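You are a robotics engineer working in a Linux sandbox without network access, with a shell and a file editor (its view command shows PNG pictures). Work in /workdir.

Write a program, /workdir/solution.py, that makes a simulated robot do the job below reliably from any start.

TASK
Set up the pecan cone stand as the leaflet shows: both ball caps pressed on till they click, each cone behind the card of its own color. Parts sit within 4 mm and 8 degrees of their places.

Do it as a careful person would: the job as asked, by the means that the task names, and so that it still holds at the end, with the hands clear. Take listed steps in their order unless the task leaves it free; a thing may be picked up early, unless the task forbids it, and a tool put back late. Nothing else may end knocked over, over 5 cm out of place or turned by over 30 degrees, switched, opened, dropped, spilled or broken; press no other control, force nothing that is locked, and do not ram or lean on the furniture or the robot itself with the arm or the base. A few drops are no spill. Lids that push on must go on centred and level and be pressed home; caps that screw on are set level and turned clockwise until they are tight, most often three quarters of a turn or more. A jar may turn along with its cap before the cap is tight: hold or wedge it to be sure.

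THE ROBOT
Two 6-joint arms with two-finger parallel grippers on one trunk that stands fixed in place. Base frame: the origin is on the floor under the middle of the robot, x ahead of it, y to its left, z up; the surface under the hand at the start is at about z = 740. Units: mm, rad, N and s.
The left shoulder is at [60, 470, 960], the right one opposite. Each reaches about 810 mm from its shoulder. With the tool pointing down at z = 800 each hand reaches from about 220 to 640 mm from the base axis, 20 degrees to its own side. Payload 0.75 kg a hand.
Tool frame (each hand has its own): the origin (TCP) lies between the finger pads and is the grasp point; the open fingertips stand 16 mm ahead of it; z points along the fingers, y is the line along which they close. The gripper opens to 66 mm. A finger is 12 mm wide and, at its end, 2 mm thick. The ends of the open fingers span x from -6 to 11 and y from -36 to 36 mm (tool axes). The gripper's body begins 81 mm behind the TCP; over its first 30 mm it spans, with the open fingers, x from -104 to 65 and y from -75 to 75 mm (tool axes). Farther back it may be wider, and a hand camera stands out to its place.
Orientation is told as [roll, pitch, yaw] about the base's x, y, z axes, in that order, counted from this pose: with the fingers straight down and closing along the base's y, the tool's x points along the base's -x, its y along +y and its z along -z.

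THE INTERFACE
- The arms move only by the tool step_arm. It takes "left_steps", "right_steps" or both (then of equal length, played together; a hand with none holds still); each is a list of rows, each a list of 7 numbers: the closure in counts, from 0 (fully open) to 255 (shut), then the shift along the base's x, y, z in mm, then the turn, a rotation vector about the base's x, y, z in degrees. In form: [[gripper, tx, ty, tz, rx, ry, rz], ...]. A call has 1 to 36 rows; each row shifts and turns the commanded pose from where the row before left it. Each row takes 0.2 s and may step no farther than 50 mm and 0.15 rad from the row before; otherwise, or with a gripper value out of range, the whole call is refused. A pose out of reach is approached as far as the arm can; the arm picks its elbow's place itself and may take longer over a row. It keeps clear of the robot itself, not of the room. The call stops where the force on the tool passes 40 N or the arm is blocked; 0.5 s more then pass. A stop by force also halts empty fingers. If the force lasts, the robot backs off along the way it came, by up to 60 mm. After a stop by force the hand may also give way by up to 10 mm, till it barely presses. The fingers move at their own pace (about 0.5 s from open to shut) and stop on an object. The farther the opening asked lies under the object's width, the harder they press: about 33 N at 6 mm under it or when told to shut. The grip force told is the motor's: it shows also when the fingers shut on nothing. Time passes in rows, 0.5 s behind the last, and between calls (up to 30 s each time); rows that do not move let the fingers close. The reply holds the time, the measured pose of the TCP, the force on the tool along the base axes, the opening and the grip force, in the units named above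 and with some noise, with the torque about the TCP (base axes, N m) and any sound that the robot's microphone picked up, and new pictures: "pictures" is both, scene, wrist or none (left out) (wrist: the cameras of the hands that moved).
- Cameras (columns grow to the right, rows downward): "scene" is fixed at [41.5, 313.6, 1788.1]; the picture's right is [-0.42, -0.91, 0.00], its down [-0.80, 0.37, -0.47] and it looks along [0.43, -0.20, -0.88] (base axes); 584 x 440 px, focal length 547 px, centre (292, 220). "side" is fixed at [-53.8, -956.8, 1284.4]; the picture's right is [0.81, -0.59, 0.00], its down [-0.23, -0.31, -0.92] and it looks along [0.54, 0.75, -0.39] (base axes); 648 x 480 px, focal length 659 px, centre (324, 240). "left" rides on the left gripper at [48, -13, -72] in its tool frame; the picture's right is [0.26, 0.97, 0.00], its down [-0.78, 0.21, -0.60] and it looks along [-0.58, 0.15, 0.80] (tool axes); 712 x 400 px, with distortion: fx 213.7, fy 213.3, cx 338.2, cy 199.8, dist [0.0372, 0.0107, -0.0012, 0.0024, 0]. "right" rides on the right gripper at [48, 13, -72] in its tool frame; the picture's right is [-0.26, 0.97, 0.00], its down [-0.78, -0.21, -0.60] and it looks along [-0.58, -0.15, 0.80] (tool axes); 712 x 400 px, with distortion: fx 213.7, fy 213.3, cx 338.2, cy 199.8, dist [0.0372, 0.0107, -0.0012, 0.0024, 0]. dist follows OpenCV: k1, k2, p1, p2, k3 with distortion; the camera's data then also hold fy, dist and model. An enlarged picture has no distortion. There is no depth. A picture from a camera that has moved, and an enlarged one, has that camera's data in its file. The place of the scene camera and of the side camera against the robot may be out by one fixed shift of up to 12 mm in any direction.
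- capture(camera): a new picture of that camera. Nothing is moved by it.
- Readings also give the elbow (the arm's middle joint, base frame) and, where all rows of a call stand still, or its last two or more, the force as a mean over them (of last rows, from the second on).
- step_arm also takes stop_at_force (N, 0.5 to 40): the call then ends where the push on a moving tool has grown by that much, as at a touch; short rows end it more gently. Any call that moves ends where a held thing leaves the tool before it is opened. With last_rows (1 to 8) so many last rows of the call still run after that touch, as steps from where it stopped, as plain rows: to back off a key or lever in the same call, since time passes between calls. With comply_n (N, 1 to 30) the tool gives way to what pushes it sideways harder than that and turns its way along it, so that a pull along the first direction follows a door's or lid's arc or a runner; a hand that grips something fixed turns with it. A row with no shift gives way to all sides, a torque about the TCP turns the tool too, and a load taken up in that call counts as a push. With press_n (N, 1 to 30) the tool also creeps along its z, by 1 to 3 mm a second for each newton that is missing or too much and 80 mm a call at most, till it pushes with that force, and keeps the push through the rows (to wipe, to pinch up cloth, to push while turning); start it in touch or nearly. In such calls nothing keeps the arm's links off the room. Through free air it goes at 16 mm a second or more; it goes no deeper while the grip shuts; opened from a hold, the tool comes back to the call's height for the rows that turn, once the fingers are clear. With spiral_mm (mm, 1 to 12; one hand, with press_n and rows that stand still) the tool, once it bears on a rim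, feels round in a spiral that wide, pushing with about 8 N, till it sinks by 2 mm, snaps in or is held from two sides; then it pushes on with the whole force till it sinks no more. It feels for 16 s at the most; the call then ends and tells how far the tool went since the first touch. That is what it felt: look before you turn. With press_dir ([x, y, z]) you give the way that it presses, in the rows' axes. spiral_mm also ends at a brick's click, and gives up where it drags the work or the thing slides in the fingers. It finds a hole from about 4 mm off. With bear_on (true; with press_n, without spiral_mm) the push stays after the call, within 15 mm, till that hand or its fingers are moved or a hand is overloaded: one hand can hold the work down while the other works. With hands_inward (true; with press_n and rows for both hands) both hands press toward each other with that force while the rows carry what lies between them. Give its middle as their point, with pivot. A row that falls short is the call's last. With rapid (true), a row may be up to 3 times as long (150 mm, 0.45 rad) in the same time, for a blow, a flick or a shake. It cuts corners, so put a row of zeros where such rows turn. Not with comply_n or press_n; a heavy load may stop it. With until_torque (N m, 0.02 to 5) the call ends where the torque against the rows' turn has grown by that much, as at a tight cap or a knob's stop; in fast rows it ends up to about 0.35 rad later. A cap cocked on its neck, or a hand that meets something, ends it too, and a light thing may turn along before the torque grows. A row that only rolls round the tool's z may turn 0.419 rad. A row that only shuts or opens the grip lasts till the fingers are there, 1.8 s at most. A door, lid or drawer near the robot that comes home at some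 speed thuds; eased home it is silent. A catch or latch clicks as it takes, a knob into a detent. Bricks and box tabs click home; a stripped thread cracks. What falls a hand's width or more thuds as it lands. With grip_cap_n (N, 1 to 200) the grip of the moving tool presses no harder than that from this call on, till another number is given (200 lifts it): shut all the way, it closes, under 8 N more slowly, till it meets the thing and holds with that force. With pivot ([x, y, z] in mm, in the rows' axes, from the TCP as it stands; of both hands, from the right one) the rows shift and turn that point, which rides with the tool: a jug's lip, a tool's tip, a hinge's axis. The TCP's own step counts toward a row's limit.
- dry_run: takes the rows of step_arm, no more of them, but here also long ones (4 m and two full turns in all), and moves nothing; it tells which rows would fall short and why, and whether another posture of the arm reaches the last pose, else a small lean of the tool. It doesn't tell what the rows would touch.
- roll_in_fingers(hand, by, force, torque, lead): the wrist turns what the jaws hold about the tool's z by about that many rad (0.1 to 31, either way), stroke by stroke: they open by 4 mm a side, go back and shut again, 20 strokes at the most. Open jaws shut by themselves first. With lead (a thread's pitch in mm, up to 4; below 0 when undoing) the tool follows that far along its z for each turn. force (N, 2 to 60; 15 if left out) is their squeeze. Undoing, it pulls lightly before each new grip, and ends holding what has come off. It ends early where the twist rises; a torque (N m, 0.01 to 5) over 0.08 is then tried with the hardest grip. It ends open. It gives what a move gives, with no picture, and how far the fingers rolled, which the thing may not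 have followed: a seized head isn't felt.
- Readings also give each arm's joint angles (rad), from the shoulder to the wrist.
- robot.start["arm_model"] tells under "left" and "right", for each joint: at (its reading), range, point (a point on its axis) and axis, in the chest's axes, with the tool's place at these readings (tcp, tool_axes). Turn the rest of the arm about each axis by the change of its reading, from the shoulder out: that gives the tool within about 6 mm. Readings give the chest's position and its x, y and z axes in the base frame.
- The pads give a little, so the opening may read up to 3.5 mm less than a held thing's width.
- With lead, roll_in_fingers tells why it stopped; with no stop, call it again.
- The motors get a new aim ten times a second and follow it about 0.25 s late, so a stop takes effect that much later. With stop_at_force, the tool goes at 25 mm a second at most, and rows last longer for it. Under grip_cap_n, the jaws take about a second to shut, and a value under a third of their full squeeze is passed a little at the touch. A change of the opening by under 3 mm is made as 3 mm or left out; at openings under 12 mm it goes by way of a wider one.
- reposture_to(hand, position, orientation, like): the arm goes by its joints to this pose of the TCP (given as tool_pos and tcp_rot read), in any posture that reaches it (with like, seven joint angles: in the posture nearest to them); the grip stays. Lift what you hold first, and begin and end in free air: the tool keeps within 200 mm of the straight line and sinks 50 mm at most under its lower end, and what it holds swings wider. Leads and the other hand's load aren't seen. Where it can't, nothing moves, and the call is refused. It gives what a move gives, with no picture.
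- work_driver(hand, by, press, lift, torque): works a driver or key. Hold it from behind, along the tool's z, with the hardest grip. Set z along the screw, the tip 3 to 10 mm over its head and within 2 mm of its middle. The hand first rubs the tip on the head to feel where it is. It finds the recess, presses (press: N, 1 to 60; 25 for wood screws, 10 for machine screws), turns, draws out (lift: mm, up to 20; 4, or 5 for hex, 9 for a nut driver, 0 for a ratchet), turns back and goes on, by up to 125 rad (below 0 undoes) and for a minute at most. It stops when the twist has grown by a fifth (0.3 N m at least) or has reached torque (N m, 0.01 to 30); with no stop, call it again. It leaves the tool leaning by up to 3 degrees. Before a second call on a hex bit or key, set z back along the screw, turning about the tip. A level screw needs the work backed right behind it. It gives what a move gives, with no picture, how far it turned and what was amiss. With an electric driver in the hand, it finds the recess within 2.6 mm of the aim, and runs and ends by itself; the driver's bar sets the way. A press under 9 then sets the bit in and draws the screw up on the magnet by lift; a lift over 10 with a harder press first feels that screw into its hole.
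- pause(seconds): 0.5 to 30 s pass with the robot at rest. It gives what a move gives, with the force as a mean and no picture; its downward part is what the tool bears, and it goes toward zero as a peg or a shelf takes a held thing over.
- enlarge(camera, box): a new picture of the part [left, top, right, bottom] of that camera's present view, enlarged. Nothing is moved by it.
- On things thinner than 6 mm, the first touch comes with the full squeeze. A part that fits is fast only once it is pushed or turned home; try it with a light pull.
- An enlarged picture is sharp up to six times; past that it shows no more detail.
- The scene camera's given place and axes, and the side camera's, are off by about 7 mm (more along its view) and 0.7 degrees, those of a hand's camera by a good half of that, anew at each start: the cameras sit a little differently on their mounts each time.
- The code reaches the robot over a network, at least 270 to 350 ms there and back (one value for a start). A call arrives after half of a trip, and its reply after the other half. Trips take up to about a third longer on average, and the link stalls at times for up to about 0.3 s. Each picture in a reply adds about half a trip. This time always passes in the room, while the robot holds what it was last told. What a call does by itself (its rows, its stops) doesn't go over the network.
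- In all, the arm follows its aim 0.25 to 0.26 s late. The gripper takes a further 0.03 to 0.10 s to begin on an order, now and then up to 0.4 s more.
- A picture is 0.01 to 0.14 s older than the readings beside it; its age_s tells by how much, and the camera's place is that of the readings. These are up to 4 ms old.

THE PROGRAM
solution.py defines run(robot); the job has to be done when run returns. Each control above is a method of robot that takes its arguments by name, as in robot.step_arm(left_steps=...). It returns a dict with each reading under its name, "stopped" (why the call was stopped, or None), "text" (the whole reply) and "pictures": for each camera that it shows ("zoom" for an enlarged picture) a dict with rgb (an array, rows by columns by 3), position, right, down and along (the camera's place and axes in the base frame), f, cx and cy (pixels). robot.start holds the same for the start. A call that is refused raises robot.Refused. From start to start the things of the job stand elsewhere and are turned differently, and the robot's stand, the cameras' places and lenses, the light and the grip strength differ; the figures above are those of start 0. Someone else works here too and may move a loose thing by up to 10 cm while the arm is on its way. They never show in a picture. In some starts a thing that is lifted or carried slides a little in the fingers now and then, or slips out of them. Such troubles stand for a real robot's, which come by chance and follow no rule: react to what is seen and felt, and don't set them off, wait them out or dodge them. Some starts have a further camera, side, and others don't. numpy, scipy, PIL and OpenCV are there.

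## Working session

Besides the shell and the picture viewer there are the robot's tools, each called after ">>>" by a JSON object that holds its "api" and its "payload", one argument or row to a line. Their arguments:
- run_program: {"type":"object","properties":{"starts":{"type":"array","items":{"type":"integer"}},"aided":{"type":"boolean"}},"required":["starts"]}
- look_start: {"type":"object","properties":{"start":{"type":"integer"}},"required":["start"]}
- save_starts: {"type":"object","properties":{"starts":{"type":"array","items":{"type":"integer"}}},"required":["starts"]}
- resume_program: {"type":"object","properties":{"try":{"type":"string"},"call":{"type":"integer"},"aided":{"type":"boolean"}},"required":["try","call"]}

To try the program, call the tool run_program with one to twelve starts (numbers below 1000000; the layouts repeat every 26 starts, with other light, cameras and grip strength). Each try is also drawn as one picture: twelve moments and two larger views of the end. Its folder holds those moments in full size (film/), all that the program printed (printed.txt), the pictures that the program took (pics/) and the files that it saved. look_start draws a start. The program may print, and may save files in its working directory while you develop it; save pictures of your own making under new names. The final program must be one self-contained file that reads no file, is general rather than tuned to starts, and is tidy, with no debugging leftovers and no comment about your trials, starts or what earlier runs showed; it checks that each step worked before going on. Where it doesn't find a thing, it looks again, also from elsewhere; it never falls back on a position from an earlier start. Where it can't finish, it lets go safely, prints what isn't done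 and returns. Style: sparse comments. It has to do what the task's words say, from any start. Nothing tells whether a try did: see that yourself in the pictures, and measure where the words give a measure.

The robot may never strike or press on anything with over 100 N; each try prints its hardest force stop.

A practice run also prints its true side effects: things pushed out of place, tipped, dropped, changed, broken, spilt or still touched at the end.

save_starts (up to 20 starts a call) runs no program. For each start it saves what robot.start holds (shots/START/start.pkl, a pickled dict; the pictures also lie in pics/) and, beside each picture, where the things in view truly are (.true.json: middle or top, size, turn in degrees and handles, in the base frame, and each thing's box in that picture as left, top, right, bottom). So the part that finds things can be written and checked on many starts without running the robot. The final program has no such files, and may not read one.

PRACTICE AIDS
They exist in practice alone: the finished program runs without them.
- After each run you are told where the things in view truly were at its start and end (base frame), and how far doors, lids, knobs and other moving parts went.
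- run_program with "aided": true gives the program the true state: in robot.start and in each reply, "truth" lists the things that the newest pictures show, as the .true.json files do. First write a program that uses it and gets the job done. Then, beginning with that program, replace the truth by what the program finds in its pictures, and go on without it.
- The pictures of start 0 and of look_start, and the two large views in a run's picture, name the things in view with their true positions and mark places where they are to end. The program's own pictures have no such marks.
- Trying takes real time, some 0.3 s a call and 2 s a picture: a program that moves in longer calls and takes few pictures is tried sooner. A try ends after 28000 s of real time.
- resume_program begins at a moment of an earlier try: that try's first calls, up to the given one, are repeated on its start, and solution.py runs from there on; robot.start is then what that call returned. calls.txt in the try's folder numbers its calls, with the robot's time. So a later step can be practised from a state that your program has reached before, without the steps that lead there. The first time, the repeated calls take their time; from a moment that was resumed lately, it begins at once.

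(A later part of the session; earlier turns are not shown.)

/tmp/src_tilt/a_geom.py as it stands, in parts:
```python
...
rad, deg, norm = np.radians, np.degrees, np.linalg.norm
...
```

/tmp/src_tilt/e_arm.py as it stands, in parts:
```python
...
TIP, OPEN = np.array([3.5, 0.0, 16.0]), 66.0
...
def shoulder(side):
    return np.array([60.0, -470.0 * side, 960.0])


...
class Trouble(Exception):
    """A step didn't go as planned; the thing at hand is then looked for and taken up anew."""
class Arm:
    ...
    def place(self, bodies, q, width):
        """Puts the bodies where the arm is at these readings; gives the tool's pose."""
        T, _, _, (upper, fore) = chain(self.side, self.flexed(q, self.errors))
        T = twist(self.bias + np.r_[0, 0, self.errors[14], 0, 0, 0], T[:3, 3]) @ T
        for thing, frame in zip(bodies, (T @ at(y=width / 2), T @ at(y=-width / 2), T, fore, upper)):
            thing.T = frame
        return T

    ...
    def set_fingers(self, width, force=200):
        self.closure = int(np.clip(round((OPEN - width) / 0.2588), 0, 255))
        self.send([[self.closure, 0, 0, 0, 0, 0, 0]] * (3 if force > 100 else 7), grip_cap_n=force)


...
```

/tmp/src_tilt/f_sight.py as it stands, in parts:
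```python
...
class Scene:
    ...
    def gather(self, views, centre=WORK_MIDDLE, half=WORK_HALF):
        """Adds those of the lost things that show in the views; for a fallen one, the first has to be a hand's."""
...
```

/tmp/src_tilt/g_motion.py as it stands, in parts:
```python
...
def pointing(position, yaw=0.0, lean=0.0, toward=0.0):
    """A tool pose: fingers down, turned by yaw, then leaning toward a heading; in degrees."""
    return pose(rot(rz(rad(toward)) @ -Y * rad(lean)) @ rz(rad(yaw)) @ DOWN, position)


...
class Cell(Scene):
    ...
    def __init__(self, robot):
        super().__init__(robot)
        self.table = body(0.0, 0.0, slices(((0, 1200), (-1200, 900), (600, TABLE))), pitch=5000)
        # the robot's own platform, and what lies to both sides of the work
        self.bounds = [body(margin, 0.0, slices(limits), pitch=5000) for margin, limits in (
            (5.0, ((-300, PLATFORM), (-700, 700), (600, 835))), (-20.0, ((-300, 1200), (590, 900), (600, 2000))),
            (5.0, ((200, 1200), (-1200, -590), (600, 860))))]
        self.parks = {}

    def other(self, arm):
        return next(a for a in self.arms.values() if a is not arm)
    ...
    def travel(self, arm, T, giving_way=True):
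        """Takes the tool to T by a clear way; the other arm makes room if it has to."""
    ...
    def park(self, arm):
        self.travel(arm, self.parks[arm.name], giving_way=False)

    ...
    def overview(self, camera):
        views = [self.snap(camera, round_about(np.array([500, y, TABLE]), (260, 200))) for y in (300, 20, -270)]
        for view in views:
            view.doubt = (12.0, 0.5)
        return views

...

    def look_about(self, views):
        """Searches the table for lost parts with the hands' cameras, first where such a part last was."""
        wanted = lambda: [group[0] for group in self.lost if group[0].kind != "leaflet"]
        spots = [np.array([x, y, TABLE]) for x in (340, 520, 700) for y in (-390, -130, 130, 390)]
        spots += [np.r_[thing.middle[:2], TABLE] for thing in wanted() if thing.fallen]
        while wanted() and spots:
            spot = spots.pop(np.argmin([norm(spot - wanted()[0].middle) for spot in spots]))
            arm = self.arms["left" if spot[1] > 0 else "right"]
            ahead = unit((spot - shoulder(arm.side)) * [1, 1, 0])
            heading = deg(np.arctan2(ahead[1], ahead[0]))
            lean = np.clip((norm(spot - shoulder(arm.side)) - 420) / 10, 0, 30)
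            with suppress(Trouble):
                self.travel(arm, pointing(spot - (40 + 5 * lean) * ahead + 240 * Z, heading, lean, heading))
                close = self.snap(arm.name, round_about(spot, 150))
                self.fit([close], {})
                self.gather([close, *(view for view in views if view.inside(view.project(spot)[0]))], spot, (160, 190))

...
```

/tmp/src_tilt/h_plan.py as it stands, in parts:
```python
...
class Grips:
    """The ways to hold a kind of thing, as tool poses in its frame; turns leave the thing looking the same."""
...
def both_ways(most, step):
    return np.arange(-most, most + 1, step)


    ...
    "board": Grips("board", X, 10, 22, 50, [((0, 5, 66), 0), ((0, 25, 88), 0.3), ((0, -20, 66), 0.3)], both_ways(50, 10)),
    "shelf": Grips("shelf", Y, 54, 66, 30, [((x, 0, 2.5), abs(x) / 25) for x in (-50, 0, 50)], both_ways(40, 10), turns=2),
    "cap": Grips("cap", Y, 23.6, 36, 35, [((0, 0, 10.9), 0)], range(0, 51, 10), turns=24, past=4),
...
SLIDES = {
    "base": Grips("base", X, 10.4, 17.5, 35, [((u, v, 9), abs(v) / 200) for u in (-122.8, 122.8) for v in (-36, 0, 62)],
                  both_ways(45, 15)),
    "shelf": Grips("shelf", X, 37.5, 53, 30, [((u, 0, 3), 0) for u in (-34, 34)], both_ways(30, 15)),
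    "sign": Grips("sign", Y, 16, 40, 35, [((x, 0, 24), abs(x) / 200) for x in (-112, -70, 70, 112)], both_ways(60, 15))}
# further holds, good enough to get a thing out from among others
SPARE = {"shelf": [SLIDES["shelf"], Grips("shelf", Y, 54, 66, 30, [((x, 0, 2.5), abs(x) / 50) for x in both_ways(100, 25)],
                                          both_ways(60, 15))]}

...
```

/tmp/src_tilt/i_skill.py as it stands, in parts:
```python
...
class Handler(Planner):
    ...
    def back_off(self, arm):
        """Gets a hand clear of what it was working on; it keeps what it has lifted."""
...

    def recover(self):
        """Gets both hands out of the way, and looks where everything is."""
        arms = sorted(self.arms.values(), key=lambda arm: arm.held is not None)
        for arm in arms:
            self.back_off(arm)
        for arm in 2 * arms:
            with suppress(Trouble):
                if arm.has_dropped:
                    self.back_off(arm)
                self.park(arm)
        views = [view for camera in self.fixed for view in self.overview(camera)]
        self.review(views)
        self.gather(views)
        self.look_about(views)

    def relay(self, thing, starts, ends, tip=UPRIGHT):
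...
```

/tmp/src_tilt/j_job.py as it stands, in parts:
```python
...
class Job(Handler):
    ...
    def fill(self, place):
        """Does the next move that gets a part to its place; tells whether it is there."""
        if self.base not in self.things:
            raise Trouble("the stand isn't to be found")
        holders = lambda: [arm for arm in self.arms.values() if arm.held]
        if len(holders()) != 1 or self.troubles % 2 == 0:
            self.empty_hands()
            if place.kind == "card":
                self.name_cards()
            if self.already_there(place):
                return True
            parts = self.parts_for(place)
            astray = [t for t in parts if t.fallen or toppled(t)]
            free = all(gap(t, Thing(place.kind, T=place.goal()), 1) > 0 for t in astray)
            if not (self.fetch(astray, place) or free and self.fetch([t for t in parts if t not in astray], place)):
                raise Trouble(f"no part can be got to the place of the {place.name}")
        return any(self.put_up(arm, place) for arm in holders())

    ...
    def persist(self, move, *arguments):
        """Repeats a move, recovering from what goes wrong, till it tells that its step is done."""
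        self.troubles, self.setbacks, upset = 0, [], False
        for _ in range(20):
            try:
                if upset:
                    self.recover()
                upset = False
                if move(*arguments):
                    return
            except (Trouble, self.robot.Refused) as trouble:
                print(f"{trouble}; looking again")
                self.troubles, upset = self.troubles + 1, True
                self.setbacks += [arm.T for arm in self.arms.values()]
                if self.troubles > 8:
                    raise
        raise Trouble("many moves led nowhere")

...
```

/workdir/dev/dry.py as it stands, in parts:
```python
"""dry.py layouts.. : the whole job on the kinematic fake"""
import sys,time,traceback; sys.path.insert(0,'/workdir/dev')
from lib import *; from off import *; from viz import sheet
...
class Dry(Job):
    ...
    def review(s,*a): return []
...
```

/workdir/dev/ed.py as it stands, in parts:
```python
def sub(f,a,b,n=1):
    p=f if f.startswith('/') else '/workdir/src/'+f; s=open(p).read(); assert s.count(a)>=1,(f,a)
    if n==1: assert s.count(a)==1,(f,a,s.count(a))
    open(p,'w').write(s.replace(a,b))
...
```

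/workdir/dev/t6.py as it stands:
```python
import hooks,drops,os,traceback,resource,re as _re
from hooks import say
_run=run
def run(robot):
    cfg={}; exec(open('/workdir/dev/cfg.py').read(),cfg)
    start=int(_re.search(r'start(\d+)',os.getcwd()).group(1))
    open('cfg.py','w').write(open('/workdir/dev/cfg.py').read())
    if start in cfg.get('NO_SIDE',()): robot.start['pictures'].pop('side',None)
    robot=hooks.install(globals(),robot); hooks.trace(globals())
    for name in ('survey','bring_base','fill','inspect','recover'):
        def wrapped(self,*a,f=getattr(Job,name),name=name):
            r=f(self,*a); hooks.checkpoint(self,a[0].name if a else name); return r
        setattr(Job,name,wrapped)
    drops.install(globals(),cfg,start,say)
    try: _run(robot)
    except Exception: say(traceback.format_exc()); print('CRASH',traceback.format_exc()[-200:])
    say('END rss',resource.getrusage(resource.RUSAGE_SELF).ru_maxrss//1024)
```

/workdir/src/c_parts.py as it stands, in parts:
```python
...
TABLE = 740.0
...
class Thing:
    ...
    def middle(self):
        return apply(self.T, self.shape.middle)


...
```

```bash
cd /workdir && cat src/d_vision.py
```

```text
# ---------------------------------------------------------------- vision

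BINS = 16


def tone(rgb):
    """Brightness and two hues, on scales that don't depend on the light."""
    L = np.log(rgb + 25)
    return np.stack([L.mean(-1), 1.6 * (L[..., 0] - L[..., 1]), 1.6 * (L[..., 2] - L[..., 1])], -1)


def edge_distances(img):
    """For each direction of brightening, then for either sense, the distance to such an edge in half pixels."""
    F = cv2.GaussianBlur(tone(img), (0, 0), 0.8)
    F = F - 0.7 * cv2.GaussianBlur(F, (0, 0), 4)
    gx, gy = (cv2.Sobel(F, cv2.CV_32F, *d, scale=1 / 8) for d in ((1, 0), (0, 1)))
    a = 0.5 * np.arctan2(2 * (gx * gy).sum(-1), (gx * gx - gy * gy).sum(-1))
    g = gx * np.cos(a)[..., None] + gy * np.sin(a)[..., None]
    a = a + np.pi * (g[..., 0] < 0)
    size = norm(g, axis=-1)
    low = max(0.008, 2.2 * np.median(size))
    dx, dy = (np.clip(size * f(a) * 10000, -3e4, 3e4).astype(np.int16) for f in (np.cos, np.sin))
    found = cv2.Canny(dx, dy, low * 10000, low * 16000, L2gradient=True) > 0
    rows, cols = np.nonzero(found)
    a = a[found]
    maps = np.empty((BINS + BINS // 2,) + found.shape, np.uint8)
    for k in range(BINS):
        mask = np.ones(found.shape, np.uint8)
        hit = abs(wrap(a - k * 2 * np.pi / BINS)) < rad(21)
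        mask[rows[hit], cols[hit]] = 0
        maps[k] = np.minimum(2 * cv2.distanceTransform(mask, cv2.DIST_L2, 3) + 0.5, 255)
    maps[BINS:] = np.minimum(maps[:BINS // 2], maps[BINS // 2:BINS])
    return maps


class Lens:
    """A camera without distortion at the pose T; screens are what stands in its way."""

    def __init__(self, T, f, c, w, h, screens=()):
        self.T, self.f, self.c, self.w, self.h, self.screens = T, f, np.array(c, float), w, h, list(screens)

    @property
    def eye(self):
        return self.T[:3, 3]

    def project(self, P):
        Q = (P - self.eye) @ self.T[:3, :3]
        depth = np.maximum(Q[..., 2:], 1e-3)
        return self.c + self.f * Q[..., :2] / depth, depth[..., 0]

    def inside(self, uv, margin=3):
        return (uv > margin).all(-1) & (uv < np.array([self.w, self.h]) - 1 - margin).all(-1)

    def slopes(self, P):
        """How the pixels of points move as the points do."""
        Q = (P - self.eye) @ self.T[:3, :3]
        R = self.T[:3, :3].T
        return (R[None, :2] - (Q[:, :2] / Q[:, 2:])[:, :, None] * R[2]) * (self.f / Q[:, 2])[:, None, None]


class View(Lens):
    """An enlarged picture of a camera."""

    def __init__(self, picture, camera=None):
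        self.rgb, self.camera = np.asarray(picture["rgb"]), camera
        super().__init__(camera_pose(picture), float(picture["f"]), (picture["cx"] - 0.5, picture["cy"] - 0.5),
                         *self.rgb.shape[1::-1])
        self.smooth = cv2.GaussianBlur(self.rgb.astype(np.float32), (0, 0), 0.7)
        self.grain = float(np.median(norm(np.diff(tone(self.smooth[::5]), axis=1), axis=-1)))
        self.paints, self.doubt = {}, (2.0, 0.3)

    @cached_property
    def distances(self):
        """The distances to edges, and last those to the rim of what is red."""
        red = self.painted("red").astype(np.uint8)
        rim = cv2.distanceTransform(red, cv2.DIST_L2, 3) + cv2.distanceTransform(1 - red, cv2.DIST_L2, 3)
        return np.vstack([edge_distances(self.smooth), [(2 * np.minimum(rim, 128) - 1).astype(np.uint8)]])

    def painted(self, paint):
        if not self.paints:
            r, g, b = np.moveaxis(np.log(self.smooth + 12), -1, 0)
            light = np.percentile(g[::4, ::4], 75)
            red = r - g - 0.8 * (g - b)
            self.paints = {"red": red > np.median(red[::4, ::4]) + 0.33, "green": (g - r > 0.1) & (g - b > 0.2),
                           "blue": (b - r > 0.15) & (b > g), "dark": g < light - 0.5,
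                           "white": (r - b < 0.42) & (abs(r - g) < 0.25) & (g > light - 0.6)}
        return self.paints[paint]

    def pixels(self, P):
        """Rows and columns of points, and which of them lie in the picture."""
        uv = self.project(P)[0] + 0.5
        u, v = np.clip(uv[..., 0], 0, self.w - 1), np.clip(uv[..., 1], 0, self.h - 1)
        return v.astype(np.int32), u.astype(np.int32), (u == uv[..., 0]) & (v == uv[..., 1])

    def closeness(self, P, bins, width):
        v, u, shown = self.pixels(P)
        near = (1 / (1 + (np.arange(256) / (2 * width)) ** 2)).astype(np.float32)
        return np.where(shown, near[self.distances[bins, v, u]], 0.25)

    def covered(self, things=()):
        mask = np.zeros((self.h, self.w), np.uint8)
        for thing in self.screens + list(things):
            for corners in thing.shape.corners:
                uv, depth = self.project(apply(thing.T, corners))
                if depth.min() > 3:
                    cv2.fillConvexPoly(mask, cv2.convexHull(uv.astype(np.int32)), 1)
        return mask > 0


def camera_pose(picture):
    return squared_up(pose(np.column_stack([picture[k] for k in ("right", "down", "along")]), picture["position"]))


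def in_sight(eye, P, things):
    clear = np.ones(len(P), bool)
    for thing in things:
        back = inv(thing.T)
        clear &= ~hides(thing.shape, apply(back, eye), apply(back, P), thing.blur)
    return clear


class Trace:
    """The edge points of some things that a view should show; with others None, wherever they fall."""

    def __init__(self, view, things, others=(), pitch=5.0, most=400):
        rows = [np.zeros((0, 11))]
        screens = list(things) if others is None else list({id(t): t for t in (*things, *others, *view.screens)}.values())
        for i, thing in enumerate(things):
            eye = apply(inv(thing.T), view.eye)
            E = thing.shape.seen_from(eye)
            P = apply(thing.T, E[:, :3])
            uv, depth = view.project(P)
            ahead = view.project(P + E[:, 3:6] @ thing.T[:3, :3].T * E[:, 9:10])[0]
            ok = (view.inside(uv) | (others is None)) & (depth > 15)
            walked = np.cumsum(np.minimum(norm(ahead - uv, axis=1), pitch) * ok) // pitch
            ok &= np.diff(walked, prepend=0) > 0
            E, P = E[ok], P[ok]
            if len(E):
                ok = ~hides(thing.shape, eye, E[:, :3], -0.4) & (P[:, 2] > TABLE - 3)
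                ok &= in_sight(view.eye, P, [t for t in screens if t is not thing])
                rows.append(np.c_[E[ok, :9], E[ok, 10], np.full(ok.sum(), i)])
        rows = np.vstack(rows)
        if len(rows) > most:
            rows = rows[np.linspace(0, len(rows) - 1, most).astype(int)]
        self.view, self.things, self.rows = view, list(things), rows
        self.signed, self.owner = rows[:, 9] > 0, rows[:, 10].astype(int)
        self.red = np.array([t.kind == "cap" for t in things], bool)[self.owner]
        self.update()

    def __len__(self):
        return len(self.rows)

    def update(self):
        T = np.array([t.T for t in self.things])[self.owner]
        turn = lambda v: np.einsum("nij,nj->ni", T[:, :3, :3], v)
        self.P = turn(self.rows[:, :3]) + T[:, :3, 3]
        self.uv, self.depth = self.view.project(self.P)
        self.J = self.view.slopes(self.P)
        self.along = unit(np.einsum("nij,nj->ni", self.J, turn(self.rows[:, 3:6])))
        self.across = self.along[:, ::-1] * [1, -1]
        into = np.einsum("nij,nj->ni", self.J, turn(self.rows[:, 6:9]))
        self.across *= np.where((into * self.across).sum(1) < 0, -1, 1)[:, None]

    def bins(self):
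        k = np.round(np.arctan2(self.across[:, 1], self.across[:, 0]) * BINS / (2 * np.pi)).astype(int)
        return np.select([self.red, self.signed], [-1, k % BINS], BINS + k % (BINS // 2))

    def motion(self, pivot):
        """Shifts across the edges, in pixels, for a twist of the things about pivot."""
        n = np.einsum("ni,nij->nj", self.across, self.J)
        return np.c_[n, np.cross(self.P - pivot, n)]

    def measure(self, reach):
        """Offsets to the edges in the picture, across each edge, and how clear these are."""
        half = int(2 * reach) + 3
        s = np.arange(-half, half + 1) * 0.5
        grid = (self.uv[:, None, None] + self.along[:, None, None] * np.array([-1.5, 0, 1.5])[None, :, None, None]
                + self.across[:, None, None] * s[None, None, :, None]).reshape(-1, len(s), 2).astype(np.float32)
        strip = cv2.remap(self.view.smooth, grid, None, cv2.INTER_LINEAR, borderMode=cv2.BORDER_REPLICATE)
        strip = strip.reshape(len(self), 3, len(s), 3).mean(1)
        g = (strip[:, 2:] - strip[:, :-2]) / (strip.mean(1, keepdims=True) + 25)
        g = np.stack([g.mean(-1), 1.6 * (g[..., 0] - g[..., 1]), 1.6 * (g[..., 2] - g[..., 1])], -1)
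        size = norm(g, axis=-1)
        size *= ~self.signed[:, None] | (g[..., 0] > 0)
        mid, left, right = size[:, 1:-1], size[:, :-2], size[:, 2:]
        peak = (mid > left) & (mid >= right) & (mid > max(0.012, 1.3 * self.view.grain))
        s = s[2:-2]
        if self.red.any():
            u, v = (self.uv + self.across * np.add.outer([3, -3], s)[..., None, None] + 0.5).astype(int).T
            inside, outside = self.view.painted("red")[v.clip(0, self.view.h - 1), u.clip(0, self.view.w - 1)].transpose(2, 0, 1)
            peak &= inside & ~outside | ~self.red[:, None]
        k = np.argmax(peak * np.sqrt(np.minimum(mid, 0.1)) * np.exp(-0.5 * (s / (0.6 * reach)) ** 2), 1)
        i = np.arange(len(self))
        mid, left, right = mid[i, k], left[i, k], right[i, k]
        offset = s[k] + 0.25 * (right - left) / np.maximum(2 * mid - left - right, 1e-9) * peak[i, k]
        return offset, peak[i, k] * np.minimum(mid / 0.04, 1)

    def hits(self):
        """How well each point lies on an edge, from 0 to 1."""
        if not len(self):
            return np.zeros(0)
        self.update()
        offset, clear = self.measure(2.5)
        return clear * np.exp(-(offset / 1.5) ** 4)


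def support(traces, thing=None):
    """The share of the points that lie on an edge, a little less where they are few."""
    hits = [t.hits()[[thing in (None, t.things[i]) for i in t.owner]] for t in traces if len(t)]
    hits = np.concatenate(hits + [np.zeros(0)])
    return float(hits.sum() / (len(hits) + 4))


def spread(shift, turn, R=None):
    """The square root of a twist's covariance: mm and degrees along the axes R."""
    L = np.diag(np.r_[np.ones(3) * shift, np.ones(3) * rad(turn)])
    return L if R is None else np.kron(np.eye(2), R) @ L


def sliding(shift, turn):
    return spread((shift, shift, 0), (0, 0, turn))[:, [0, 1, 5]]


class Freedom:
    """Views or things that may move together by the twist L @ z about pivot, with z of unit spread."""

    def __init__(self, members, L, pivot, moved=np.zeros(6)):
        self.members, self.L, self.pivot = list(members), L, np.array(pivot, float)
        self.z = np.linalg.lstsq(L, moved)[0]

    def set(self, z):
        M = twist(self.L @ z, self.pivot) @ inv(twist(self.L @ self.z, self.pivot))
        self.z = np.array(z)
        for member in self.members:
            member.T = M @ member.T

    def moves(self, trace):
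        return np.array([t in self.members for t in trace.things], float)[trace.owner] - (trace.view in self.members)

    def motion(self, trace):
        moves = self.moves(trace)
        if not moves.any():
            return np.zeros((len(trace), len(self.z)))
        return moves[:, None] * trace.motion(self.pivot + (self.L @ self.z)[:3]) @ self.L


class Swell:
    """Shading makes round things look a little thicker or thinner than they are, which mustn't pass for distance."""

    z = np.zeros(1)

    def __init__(self, view):
        self.view = view

    def set(self, z):
        pass

    def motion(self, trace):
        rounded = np.array([t.kind in ("cap", "cone", "post") for t in trace.things])[trace.owner]
        return (0.5 * (trace.view is self.view) * rounded * trace.view.f / trace.depth)[:, None]


def refine(traces, freedoms, reaches=(4, 3, 2, 2)):
    """Moves the freedoms till the edges fit; gives the covariance that is left."""
    traces = [t for t in traces if len(t)]
    cuts = np.cumsum([len(f.z) for f in freedoms])
    H = np.eye(cuts[-1])
    for reach in reaches if traces else ():
        J, r, w = [], [], []
        for trace in traces:
            trace.update()
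            offset, clear = trace.measure(reach)
            J.append(np.hstack([f.motion(trace) for f in freedoms]))
            r.append(offset)
            w.append(clear)
        J, r, w = np.vstack(J), np.concatenate(r), np.concatenate(w)
        z = np.concatenate([f.z for f in freedoms])
        step = np.zeros(len(z))
        for scale in (reach * 0.6, reach * 0.4, reach * 0.3):
            weight = w / (1 + ((r - J @ step) / scale) ** 2) ** 2
            H = (J.T * weight) @ J + np.eye(len(z))
            step = np.linalg.solve(H, J.T @ (weight * r) - z)
        for f, part in zip(freedoms, np.split(z + step, cuts[:-1])):
            f.set(part)
    for trace in traces:
        trace.update()
    return np.linalg.inv(H)


def search(traces, freedom, tries=900, scale=1):
    """Finds the best fit within so many times the freedom's spread, by a swarm of guesses that narrows down."""
    traces = [t for t in traces if len(t) and freedom.moves(t).any()]
    if not traces:
        return
    total = sum(np.sqrt(np.count_nonzero(freedom.moves(t))) for t in traces)
    now = twist(freedom.L @ freedom.z, freedom.pivot)
    sets, J = [], []
    for t in traces:
        t.update()
        pick = np.flatnonzero(freedom.moves(t))
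        pick = pick[np.linspace(0, len(pick) - 1, min(len(pick), 1 + int(160 * np.sqrt(len(pick)) / total))).astype(int)]
        sets.append((t.view, t.P[pick], t.bins()[pick]))
        J.append(freedom.motion(t)[pick])
    J = np.vstack(J)
    gain, axes = np.linalg.eigh(J.T @ J / len(J))
    gain = np.sqrt(np.maximum(gain, 1e-12))

    def score(zs, width):
        xi = zs @ freedom.L.T
        R, shift = Rotation.from_rotvec(xi[:, 3:]).as_matrix(), xi[:, None, :3]
        fit = 0
        for view, P, bins in sets:
            if view in freedom.members:
                Q = apply(now, (P - freedom.pivot - shift) @ R + freedom.pivot)
            else:
                Q = (apply(inv(now), P) - freedom.pivot) @ R.transpose(0, 2, 1) + shift + freedom.pivot
            fit = fit + view.closeness(Q, bins, width).sum(1)
        return fit / len(J) - 0.004 * (zs * zs).sum(1) / scale ** 2

    rng = np.random.default_rng(1)
    zs = np.vstack([freedom.z, freedom.z + scale * rng.normal(size=(2 * tries, len(gain)))])
    width = max(scale * gain.max() / 3.5, 2.0)
    while True:
        best = zs[np.argsort(-score(zs, width))[:tries // 30]]
        if width < 1.6:
            break
        jitter = rng.normal(size=(30 * len(best), len(gain))) * np.minimum(0.6 * width / gain, 0.5 * scale) @ axes.T
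        zs = np.vstack([best, np.repeat(best, 30, 0) + jitter])
        width *= 0.7
    freedom.set(best[0])


def put(group, T):
    """Moves things together, so that the first comes to T."""
    M = T @ inv(group[0].T)
    for thing in group:
        thing.T = squared_up(M @ thing.T)


def within(trace, thing):
    """Rows and columns of the pixels just within the traced edges of a thing."""
    inset = np.maximum(0.2 * thing.shape.box_half.min() * trace.view.f / trace.depth, 2.5)[:, None]
    own = (trace.owner == trace.things.index(thing)) & ((trace.rows[:, 2] < CONE_RIM - 0.1) | (thing.kind != "cone"))
    u, v = (trace.uv + inset * trace.across + 0.5)[own].astype(int).T
    return np.clip(v, 0, trace.view.h - 1), np.clip(u, 0, trace.view.w - 1)


def paint_share(traces, thing):
    """How much of what lies just within the thing's edges has its colour."""
    shares = [t.view.painted(thing.paint)[within(t, thing)] for t in traces if len(t) and thing in t.things]
    shares = np.concatenate(shares + [np.zeros(0)])
    return float((shares.sum() + 1) / (len(shares) + 2))


def quality(traces, thing):
    """How sure it is, from 0 to 1, that the thing and those traced with it lie where they are put."""
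    if thing.paint in (None, "white") or thing.kind == "card":
        return support(traces)
    return support(traces) * min(1, paint_share(traces, thing) / 0.55)


def likely_places(view, group, rest, period, centre, size, others):
    """Poses on the table at which the edges of a group of things might lie, the likeliest first."""
    root = group[0]
    step = 3 if root.shape.radius < 80 else 6
    grid = np.mgrid[-size[0]:size[0] + 1:step, -size[1]:size[1] + 1:step].transpose(1, 2, 0) + centre[:2]
    covered = view.covered([t for t in others if not (root.fallen and t.kind in FLOORS)])
    height = TABLE + apply(rest, root.shape.middle)[2]
    v, u, shown = view.pixels(np.dstack([grid, np.full(grid.shape[:2], height)]))
    if root.paint:
        shown &= cv2.blur((view.painted(root.paint) & ~covered).astype(np.float32), (5, 5))[v, u] > 0.3
    if not shown.any():
        return []
    centre = grid[shown].mean(0)
    rows, cols = (np.flatnonzero(shown.any(axis)) for axis in (1, 0))
    grid, shown = (a[rows[0]:rows[-1] + 1, cols[0]:cols[-1] + 1] for a in (grid, shown))
    width = 0.7 * step * view.f / norm(np.r_[centre, TABLE] - view.eye)
    near = (255 / (1 + (np.arange(256) / (2 * width)) ** 2)).astype(np.uint8)[view.distances]
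    near[:, covered] = 64
    K = np.array([[view.f, 0, view.c[0]], [0, view.f, view.c[1]], [0, 0, 1]]) @ view.T[:3, :3].T
    onto_grid = step * K[:, [1, 0, 2]]
    yaws = rad(np.arange(0, period, 5))
    fits = np.zeros((len(yaws),) + shown.shape, np.float32)
    for fit, yaw in zip(fits, yaws):
        put(group, at(*centre, TABLE, yaw) @ rest)
        trace = Trace(view, group, None, pitch=3, most=70)
        for P, k in zip(trace.P + np.r_[grid[0, 0] - centre, 0] - view.eye, trace.bins()):
            onto_grid[:, 2] = K @ P
            fit += cv2.warpPerspective(near[k], onto_grid, shown.shape[::-1],
                                       flags=cv2.WARP_INVERSE_MAP | cv2.INTER_NEAREST, borderValue=64)
        fit *= shown / (255 * max(len(trace), 1))
    places = []
    while len(places) < 7 and fits.max() > 0.36:
        i, *cell = np.unravel_index(fits.argmax(), fits.shape)
        places.append(at(*grid[tuple(cell)], TABLE, yaws[i]) @ rest)
        fits[(abs(wrap(yaws - yaws[i])) < 0.4)[:, None, None] & (norm(grid - grid[tuple(cell)], axis=2) < 18)] = 0
    return places


def rate(views, group, T, others):
    """Fits a group of things to the views, starting from the pose T; gives how sure that is, and the pose."""
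    put(group, T)
    root, before = group[0], [view.T for view in views]
    freedoms = [Freedom(group, spread(4, 4) if root.fallen else sliding(5, 4), root.middle)]
    if root.fallen:
        search([Trace(view, group, others) for view in views], freedoms[0], 450)
    for view in views:
        ray = turn_onto(Z, unit(root.middle - view.eye))
        freedoms.append(Freedom([view], spread((0.7, 0.7, view.doubt[0]), view.doubt[1], ray), root.middle))
    for reaches in ((6, 4, 3), (3, 2)):
        traces = [Trace(view, group, others, most=150) for view in views]
        refine(traces, freedoms, reaches)
    sure = quality(traces, root) * min(1, 0.45 + share_shown(views, group, others))
    for view, T in zip(views, before):
        view.T = T
    return sure, root.T


def share_shown(views, group, others):
    """How much of a group of things the best of the views shows."""
    count = lambda view, screens: len(Trace(view, group, screens, most=9999))
    return max(count(view, others) / max(count(view, None), 20) for view in views)


def overlaps(a, b):
    cores = (apply(inv(other.T) @ one.T, 0.6 * one.shape.wires + 0.4 * one.shape.middle) for one, other in ((a, b), (b, a)))
    return any(depth_in(other.shape, core).max() > 1 for other, core in zip((b, a), cores))


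def upside_down(view, thing):
    """Whether the print on a card or sign that lies flat runs the other way than its pose has it."""
    x, z = np.mgrid[BLANKS[thing.kind]].reshape(2, -1)
    patch = np.c_[x, 0 * x + thing.shape.box_half[1], z]
    mirrored = thing.shape.middle + (patch - thing.shape.middle) * [-1, 1, -1]
    here, there = (tone(view.smooth[view.pixels(apply(thing.T, P))[:2]])[:, 0].std() for P in (patch, mirrored))
    return here > there


def levels(thing, centre, size, others):
    """The heights over the table at which a thing may lie in an area."""
    near = [t for t in others if t.kind in FLOORS and norm((t.middle - centre)[:2]) < norm(size) + 60]
    return sorted({0, *(round(t.T[2, 3] - TABLE + FLOORS[t.kind]) for t in near * thing.fallen)})


def detect(views, group, centre, size, others):
    """The best fit of a group of things that rests somewhere in an area of the table: how sure it is, and the pose."""
    root, before, centre = group[0], group[0].T, np.array(centre, float)
    places = ((view, T) for view in views[:1 if root.fallen else None] for level in levels(root, centre, size, others)
              for rest, period in RESTS[root.kind][:None if root.fallen else 1]
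              for T in likely_places(view, group, raised(rest, level), period, centre, size, others))
    best, apart = (0.0, before), lambda: not any(overlaps(root, other) for other in others)
    for berth in root.berths * root.fallen:
        sure, T = rate(views, group, berth, others)
        if sure > best[0] and all(norm(other.middle - root.middle) > 8 for other in others if other.kind == root.kind):
            best = sure, T
    for view, T in places:
        if best[0] > 0.88:
            break
        sure, T = rate([view], group, T, others)
        if sure > max(0.55, best[0] - 0.05) and apart():
            sure, T = rate(views, group, T, others)
            if sure > best[0] and apart():
                best = sure, T
    put(group, before)
    return best
```

```bash
cd /workdir && cat > /tmp/e5.py <<'EOF'
import sys; sys.path.insert(0,'/workdir/dev')
from ed import *
sub('h_plan.py','''[((x, 0, 2.5), abs(x) / 25) for x in (-50, 0, 50)], both_ways(40, 10), turns=2),''',
 '''[((x, 0, 2.5), abs(x) / 12) for x in (-18, 0, 18)], both_ways(40, 10), turns=2),''')
sub('h_plan.py','''SPARE = {"shelf": [SLIDES["shelf"], Grips("shelf", Y, 54, 66, 30, [((x, 0, 2.5), abs(x) / 50) for x in both_ways(100, 25)],
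                                          both_ways(60, 15))]}''',
'''SPARE = {"shelf": [Grips("shelf", Y, 54, 66, 30, [((x, 0, 2.5), abs(x) / 50) for x in both_ways(24, 12)], both_ways(60, 15)),
                   SLIDES["shelf"]]}''')
sub('g_motion.py','''            heading = deg(np.arctan2(ahead[1], ahead[0]))
            lean = np.clip((norm(spot - shoulder(arm.side)) - 420) / 10, 0, 30)
            with suppress(Trouble):
                self.travel(arm, pointing(spot - (40 + 5 * lean) * ahead + 240 * Z, heading, lean, heading))
''','''            heading = deg(np.arctan2(ahead[1], ahead[0]))
            lean = np.clip((norm(spot - shoulder(arm.side)) - 420) / 10, 0, 30)
            with suppress(Trouble):
                if not arm.held:
                    arm.set_fingers(OPEN)
                self.travel(arm, pointing(spot - (40 + 5 * lean) * ahead + 240 * Z, heading + turn, lean, heading))
''')
sub('g_motion.py','''        spots += [np.r_[thing.middle[:2], TABLE] for thing in wanted() if thing.fallen]
''','''        spots += [np.r_[thing.middle[:2], TABLE] for thing in wanted() if thing.fallen]
        turn = next(self.glances)
''')
sub('g_motion.py','''        self.parks = {}

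''','''        self.parks, self.glances = {}, cycle((0, 0, 70, -70))

''')
EOF
python3 /tmp/e5.py; head -25 src/a_geom.py; cat dev/dry.py | head -70
```

```text
import re
from contextlib import suppress
from copy import copy
from functools import cache, cached_property
from itertools import product

import cv2
import numpy as np
from scipy.sparse import csr_array
from scipy.sparse.csgraph import dijkstra
from scipy.spatial import ConvexHull
from scipy.spatial.transform import Rotation

# ---------------------------------------------------------------- geometry

X, Y, Z = np.eye(3)
DOWN = np.diag([-1.0, 1.0, -1.0])
rad, deg, norm = np.radians, np.degrees, np.linalg.norm


def rx(a):
    c, s = np.cos(a), np.sin(a)
    return np.array([[1, 0, 0], [0, c, -s], [0, s, c]])


"""dry.py layouts.. : the whole job on the kinematic fake"""
import sys,time,traceback; sys.path.insert(0,'/workdir/dev')
from lib import *; from off import *; from viz import sheet
import fake
class Stuck(Exception): pass
class Dry(Job):
    def look(s,cameras,P,focus): s.pics+=len(cameras); return [1]*len(focus)
    def survey(s): return True
    def inspect(s): return True
    def snap(s,*a): s.pics+=1
    def fit(s,v,focus): return [1]*len(focus)
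    def review(s,*a): return []
    def look_about(s,*a): pass
    def name_cards(s):
        for c,p in zip(s.all('card'),('blue','red','green')): c.paint=p
    def recover(s): raise Stuck()
    def shut_on(s,arm,thing,hold,grips):
        s.robot.stop[arm.name]=grips.width; super().shut_on(arm,thing,hold,grips)
    def note(s,m): s.log.append(m)
    def grasp(s,arm,thing,hold,grips,*a):
        s.note(f'{arm.name[0].upper()}:{thing.kind}{deg(np.arccos(-(thing.T@hold)[2,2])):.0f}'+(f'w{grips.width}' if grips is not LIFTS.get(thing.kind) else '')); super().grasp(arm,thing,hold,grips,*a)
    def lay(s,arm,T): s.note(f'lay({T[0,3]:.0f},{T[1,3]:.0f},{T[2,3]-TABLE:.0f})'); super().lay(arm,T)
    def hand_over(s,*a): s.note('hand'); super().hand_over(*a)
    def take(s,arm,thing,hold,grips,tip=UPRIGHT):
        if tip is not UPRIGHT: s.note(f'tip{deg(tilt_of(tip)):.0f} x{apply(hold,TIP)[0]:.0f} q{arm.solve(thing.T@tip@hold).round(2)}')
        super().take(arm,thing,hold,grips,tip)
    def slide(s,thing,way):
        s.ims.append(top(s,f'{s.n} slide',[Thing(thing.kind,T=T) for T in way[1::2]])); r=super().slide(thing,way); s.note(f'slid({thing.T[0,3]:.0f},{thing.T[1,3]:.0f},{deg(yaw_of(thing.T)):.0f})'); return r
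    def put_up(s,arm,place):
        r=super().put_up(arm,place); s.note(f'>{deg(np.arccos(-arm.T[2,2])):.0f}'); return r
    def route(s,arm,goal,apart):
        r=super().route(arm,goal,apart)
        if r is None and apart<5:
            load=arm.held and (arm.held.shape,arm.grip); others=s.obstacles(arm.held)+s.other(arm).bodies
            for nm,q in (('from',arm.q),('to',goal)):
                print(nm,arm.name,q.round(2),forward(arm.side,q)[:3,3].round(0),[(o.kind,o.middle.round(0),round(x,1)) for o in others for x in [s.room(arm,q,arm.width,[o],25,load)] if x<20])
        return r
def _push(s,*f): s.snapped=True
Arm.push=_push
_gw=grown_way
def grown_way(*a):
    t=time.time(); r=_gw(*a); c.note(f'[rrt {r and len(r)} {time.time()-t:.0f}s]'); return r
ims=[]
from ckload import ck
from fb import state
for n in sys.argv[1:]:
    t0=time.time()
    if ':' in n:
        run_,k,*only=n.split(':'); r=fake.Fake(globals(),0); c=state(globals(),run_,k)[0] if k[0] in 'rf' else ck(globals(),run_,k,r); c.__class__=Dry; upgrade(c); c.robot=r
        for a in c.arms.values(): a.robot=r; a.__dict__.setdefault('grips',None)
        for a in c.arms.values(): r.aim[a.name]=a.aim; r.q[a.name]=a.q; r.put(a.name)
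    else:
        c=scene(globals(),int(n.split('~')[0]),Dry); only=()
        if '~' in n:
            rng=np.random.default_rng(int(n.split('~')[1])*26+int(n.split('~')[0])); kind=rng.choice(['base','shelf','shelf','cap','cone','cone','sign','sign','base'])
            for _ in range(999):
                t=rng.choice(c.all(kind)); d=rng.uniform(50,100)*rz(rng.uniform(0,6.3))@X; T=twist(np.r_[d,0,0,rad(rng.uniform(-15,15))],t.middle)@t.T; pr=footprint(t,T[None])
                if floor_room(pr,c.obstacles(t)[:-1])[0]>6 and pr[...,0].min()>c.edge: t.T=T; break
            n+=f' {t} to {t.middle[:2].round(0)}'
    c.log=[]; c.ims=[]; c.n=n; c.pics=0
    try:
        if only:
            for p in c.places:
                if only[0] in p.name and not p.thing: c.persist(c.fill,p)
        else:
            for a in c.arms.values(): c.park(a)
            c.assemble()
        res='ok'
    except Trouble as e: res='TROUBLE '+str(e)
    except Stuck: res='STUCK'
```

```bash
cd /workdir && cat > /tmp/e6.py <<'EOF'
import sys; sys.path.insert(0,'/workdir/dev')
from ed import *
sub('g_motion.py','''        turn = next(self.glances)
''','')
sub('g_motion.py','''        self.parks, self.glances = {}, cycle((0, 0, 70, -70))
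''','''        self.parks = {}
''')
sub('g_motion.py','''    def look_about(self, views):''','''    def look_about(self, views, turn=0):''')
sub('i_skill.py','''    def recover(self):
        """Gets both hands out of the way, and looks where everything is."""
        arms = sorted(self.arms.values(), key=lambda arm: arm.held is not None)
        for arm in arms:
            self.back_off(arm)
        for arm in 2 * arms:
            with suppress(Trouble):
                if arm.has_dropped:
                    self.back_off(arm)
                self.park(arm)
        views = [view for camera in self.fixed for view in self.overview(camera)]
        self.review(views)
        self.gather(views)
        self.look_about(views)
''','''    def recover(self, attempt):
        """Gets both hands out of the way, and looks where everything is."""
        arms = sorted(self.arms.values(), key=lambda arm: arm.held is not None)
        for arm in arms:
            self.back_off(arm)
        for arm in 2 * arms:
            with suppress(Trouble):
                if arm.has_dropped:
                    self.back_off(arm)
                self.park(arm)
        views = [view for camera in self.fixed for view in self.overview(camera)]
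        turn = (0, 70, -70)[attempt % 3]
        self.gather(views)
        self.look_about(views, turn)
        if self.review(views):
            self.gather(views)
            self.look_about(views, turn)
''')
sub('j_job.py','''                    self.recover()
''','''                    self.recover(self.troubles - 1)
''')
sub('j_job.py','''            raise Trouble("the stand isn't to be found")
        holders''','''            raise Trouble("the stand isn't to be found")
        for thing, *_ in self.lost:
            if thing.fallen and thing.kind == place.kind:
                raise Trouble(f"the {thing} isn't to be found")
        holders''')
EOF
python3 /tmp/e6.py; sed -i 's/def recover(s): raise/def recover(s,*a): raise/' dev/dry.py; grep -n "recover" dev/*.py | head -20; sed -n 70,90p dev/dry.py
```

```text
dev/dropdry.py:16:    def recover(s): raise Stuck()
dev/dropdry.py:91:    def recover(n=[0]):
dev/dropdry.py:97:    c.recover=recover
dev/dropdry.py:98:    try: recover(); c.persist(c.fill,place); res='ok'+('' if place.thing is t else ' OTHER')
dev/dry.py:16:    def recover(s,*a): raise Stuck()
dev/hooks.py:79:    wrap(Job,'recover',lambda s:'...',lambda s,r:f'lost {[str(g[0]) for g in s.lost]}')
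dev/lostcase.py:1:"""cases(G): job + views of a recover in which a part stayed lost"""
dev/lostcase.py:9:    b=min(int(n) for n in re.findall(r'\[(\d+)\] CHECKPOINT recover',txt) if int(n)>a)
dev/t6.py:10:    for name in ('survey','bring_base','fill','inspect','recover'):
    except Stuck: res='STUCK'
    except Exception: res=traceback.format_exc()
    print(n,res,f'{time.time()-t0:.0f}s calls {c.robot.n} rows {c.robot.rows} pics {c.pics}\n  ',' '.join(c.log),flush=True); ims+=c.ims+[top(c,f'{n} end')]
sheet(ims,'/tmp/dry.png',4)
```

```bash
cd /workdir && cat > /tmp/e7.py <<'EOF'
import sys; sys.path.insert(0,'/workdir/dev')
from ed import *
sub('j_job.py','''            if thing.fallen and thing.kind == place.kind:''','''            if thing.fallen and thing.kind == place.kind and self.troubles < 3:''')
EOF
python3 /tmp/e7.py; sed -i "s/hooks.checkpoint(self,a\[0\].name if a else name)/hooks.checkpoint(self,getattr(a[0],'name',name) if a else name)/" dev/t6.py; sed -i "s/wrap(Job,'recover',lambda s:'...',lambda s,r:/wrap(Job,'recover',lambda s,*a:'...',lambda s,r,*a:/" dev/hooks.py; sed -n 55,90p dev/hooks.py; sed -i 's/def recover(s): raise/def recover(s,*a): raise/; s/def recover(n=\[0\]):/def recover(a=0,n=[0]):/' dev/dropdry.py
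export OMP_NUM_THREADS=1; (python3 dev/dry.py 23 0 1 2 3 4 5 6 7 8 9 10 11 > /tmp/dryA.txt 2>&1 &) ; (python3 dev/dry.py 24 25 12 13 14 15 16 17 18 19 20 21 22 > /tmp/dryB.txt 2>&1 &); sleep 5; echo started
```

```text
    Ctx.log.n=int(os.path.basename(path)[:-4])
    with open(path,'rb') as f: job=U(f).load()
    if '/022_' in path:
        for a in job.arms.values(): a.trail=np.zeros((2,6))
    G=Ctx.G
    job.__dict__.setdefault('setbacks',[])
    if not hasattr(job,'lost'):
        job.lost=[]; job.troubles=0
        for t in job.things: t.rests=G['RESTS'].get(t.kind,[(np.eye(4),360)])
        for a in job.arms.values(): a.least_width=0; a.snapped=False
    return job
def trace(G):
    """log the skills"""
    Ctx.G=G; Job,Arm=G['Job'],G['Arm']
    def wrap(cls,name,before=None,after=None):
        f=getattr(cls,name)
        def g(self,*a,**k):
            if before: say(name,before(self,*a,**k))
            r=f(self,*a,**k)
            if after: say(name,after(self,r,*a,**k))
            return r
        setattr(cls,name,g)
    lean=lambda T:f'{np.degrees(np.arccos(-T[2,2])):.0f}'
    wrap(Job,'grasp',lambda s,arm,t,h,*a:f'{arm.name} {t} at {t.T[:3,3].round(0)} lean {lean(t.T@h)}')
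    wrap(Job,'recover',lambda s,*a:'...',lambda s,r,*a:f'lost {[str(g[0]) for g in s.lost]}')
    wrap(Job,'review',None,lambda s,r,*a:f'{[(str(t),t.middle.round(0).tolist(),t in s.things) for t in r]}')
    wrap(G['Place'],'holds',None,lambda s,r,t,*a:f'{r} {s.name} off {(G["apply"](G["inv"](s.goal()),t.middle)-t.shape.middle).round(1)} tilt {np.degrees(G["tilt_of"](t.T)):.1f}')
    def tr(self,*a): say('TROUBLE',*a); Exception.__init__(self,*a)
    G['Trouble'].__init__=tr
    wrap(Job,'lay',lambda s,arm,T:f'{T[:3,3].round(0)}')
    wrap(Job,'put_up',lambda s,arm,p:f'{arm.name} {p.name}')
    wrap(Job,'slide',lambda s,t,way:f'{t} {len(way)} to {way[-1][:2,3].round(0)} {np.degrees(G["yaw_of"](way[-1])):.0f}')
    wrap(Arm,'set_fingers',None,lambda s,r,w,*a:f'{w} -> {s.width}')
    wrap(Arm,'push',None,lambda s,r,*f:f'{f} at {s.T[:3,3].round(1)} F {Ctx.log.last[s.name+"_contact_force"]} w {s.width} {"SNAP" if s.snapped else ""}')
    wrap(Arm,'move',None,lambda s,r,*p,**k:f'miss {s.miss(p[-1],[G["TIP"]])[0].round(1)} {np.degrees(G["rotvec"](p[-1][:3,:3]@s.T[:3,:3].T)).round(1)} z {s.T[2,3]:.1f} F {Ctx.log.last[s.name+"_contact_force"]}')
    wrap(Arm,'descend',None,lambda s,r,T,*g:f'miss {s.miss(T,[G["TIP"]])[0].round(1)} {np.degrees(G["rotvec"](T[:3,:3]@s.T[:3,:3].T)).round(1)} z {s.T[2,3]:.1f} way {s.way.round(1)}')
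started
```

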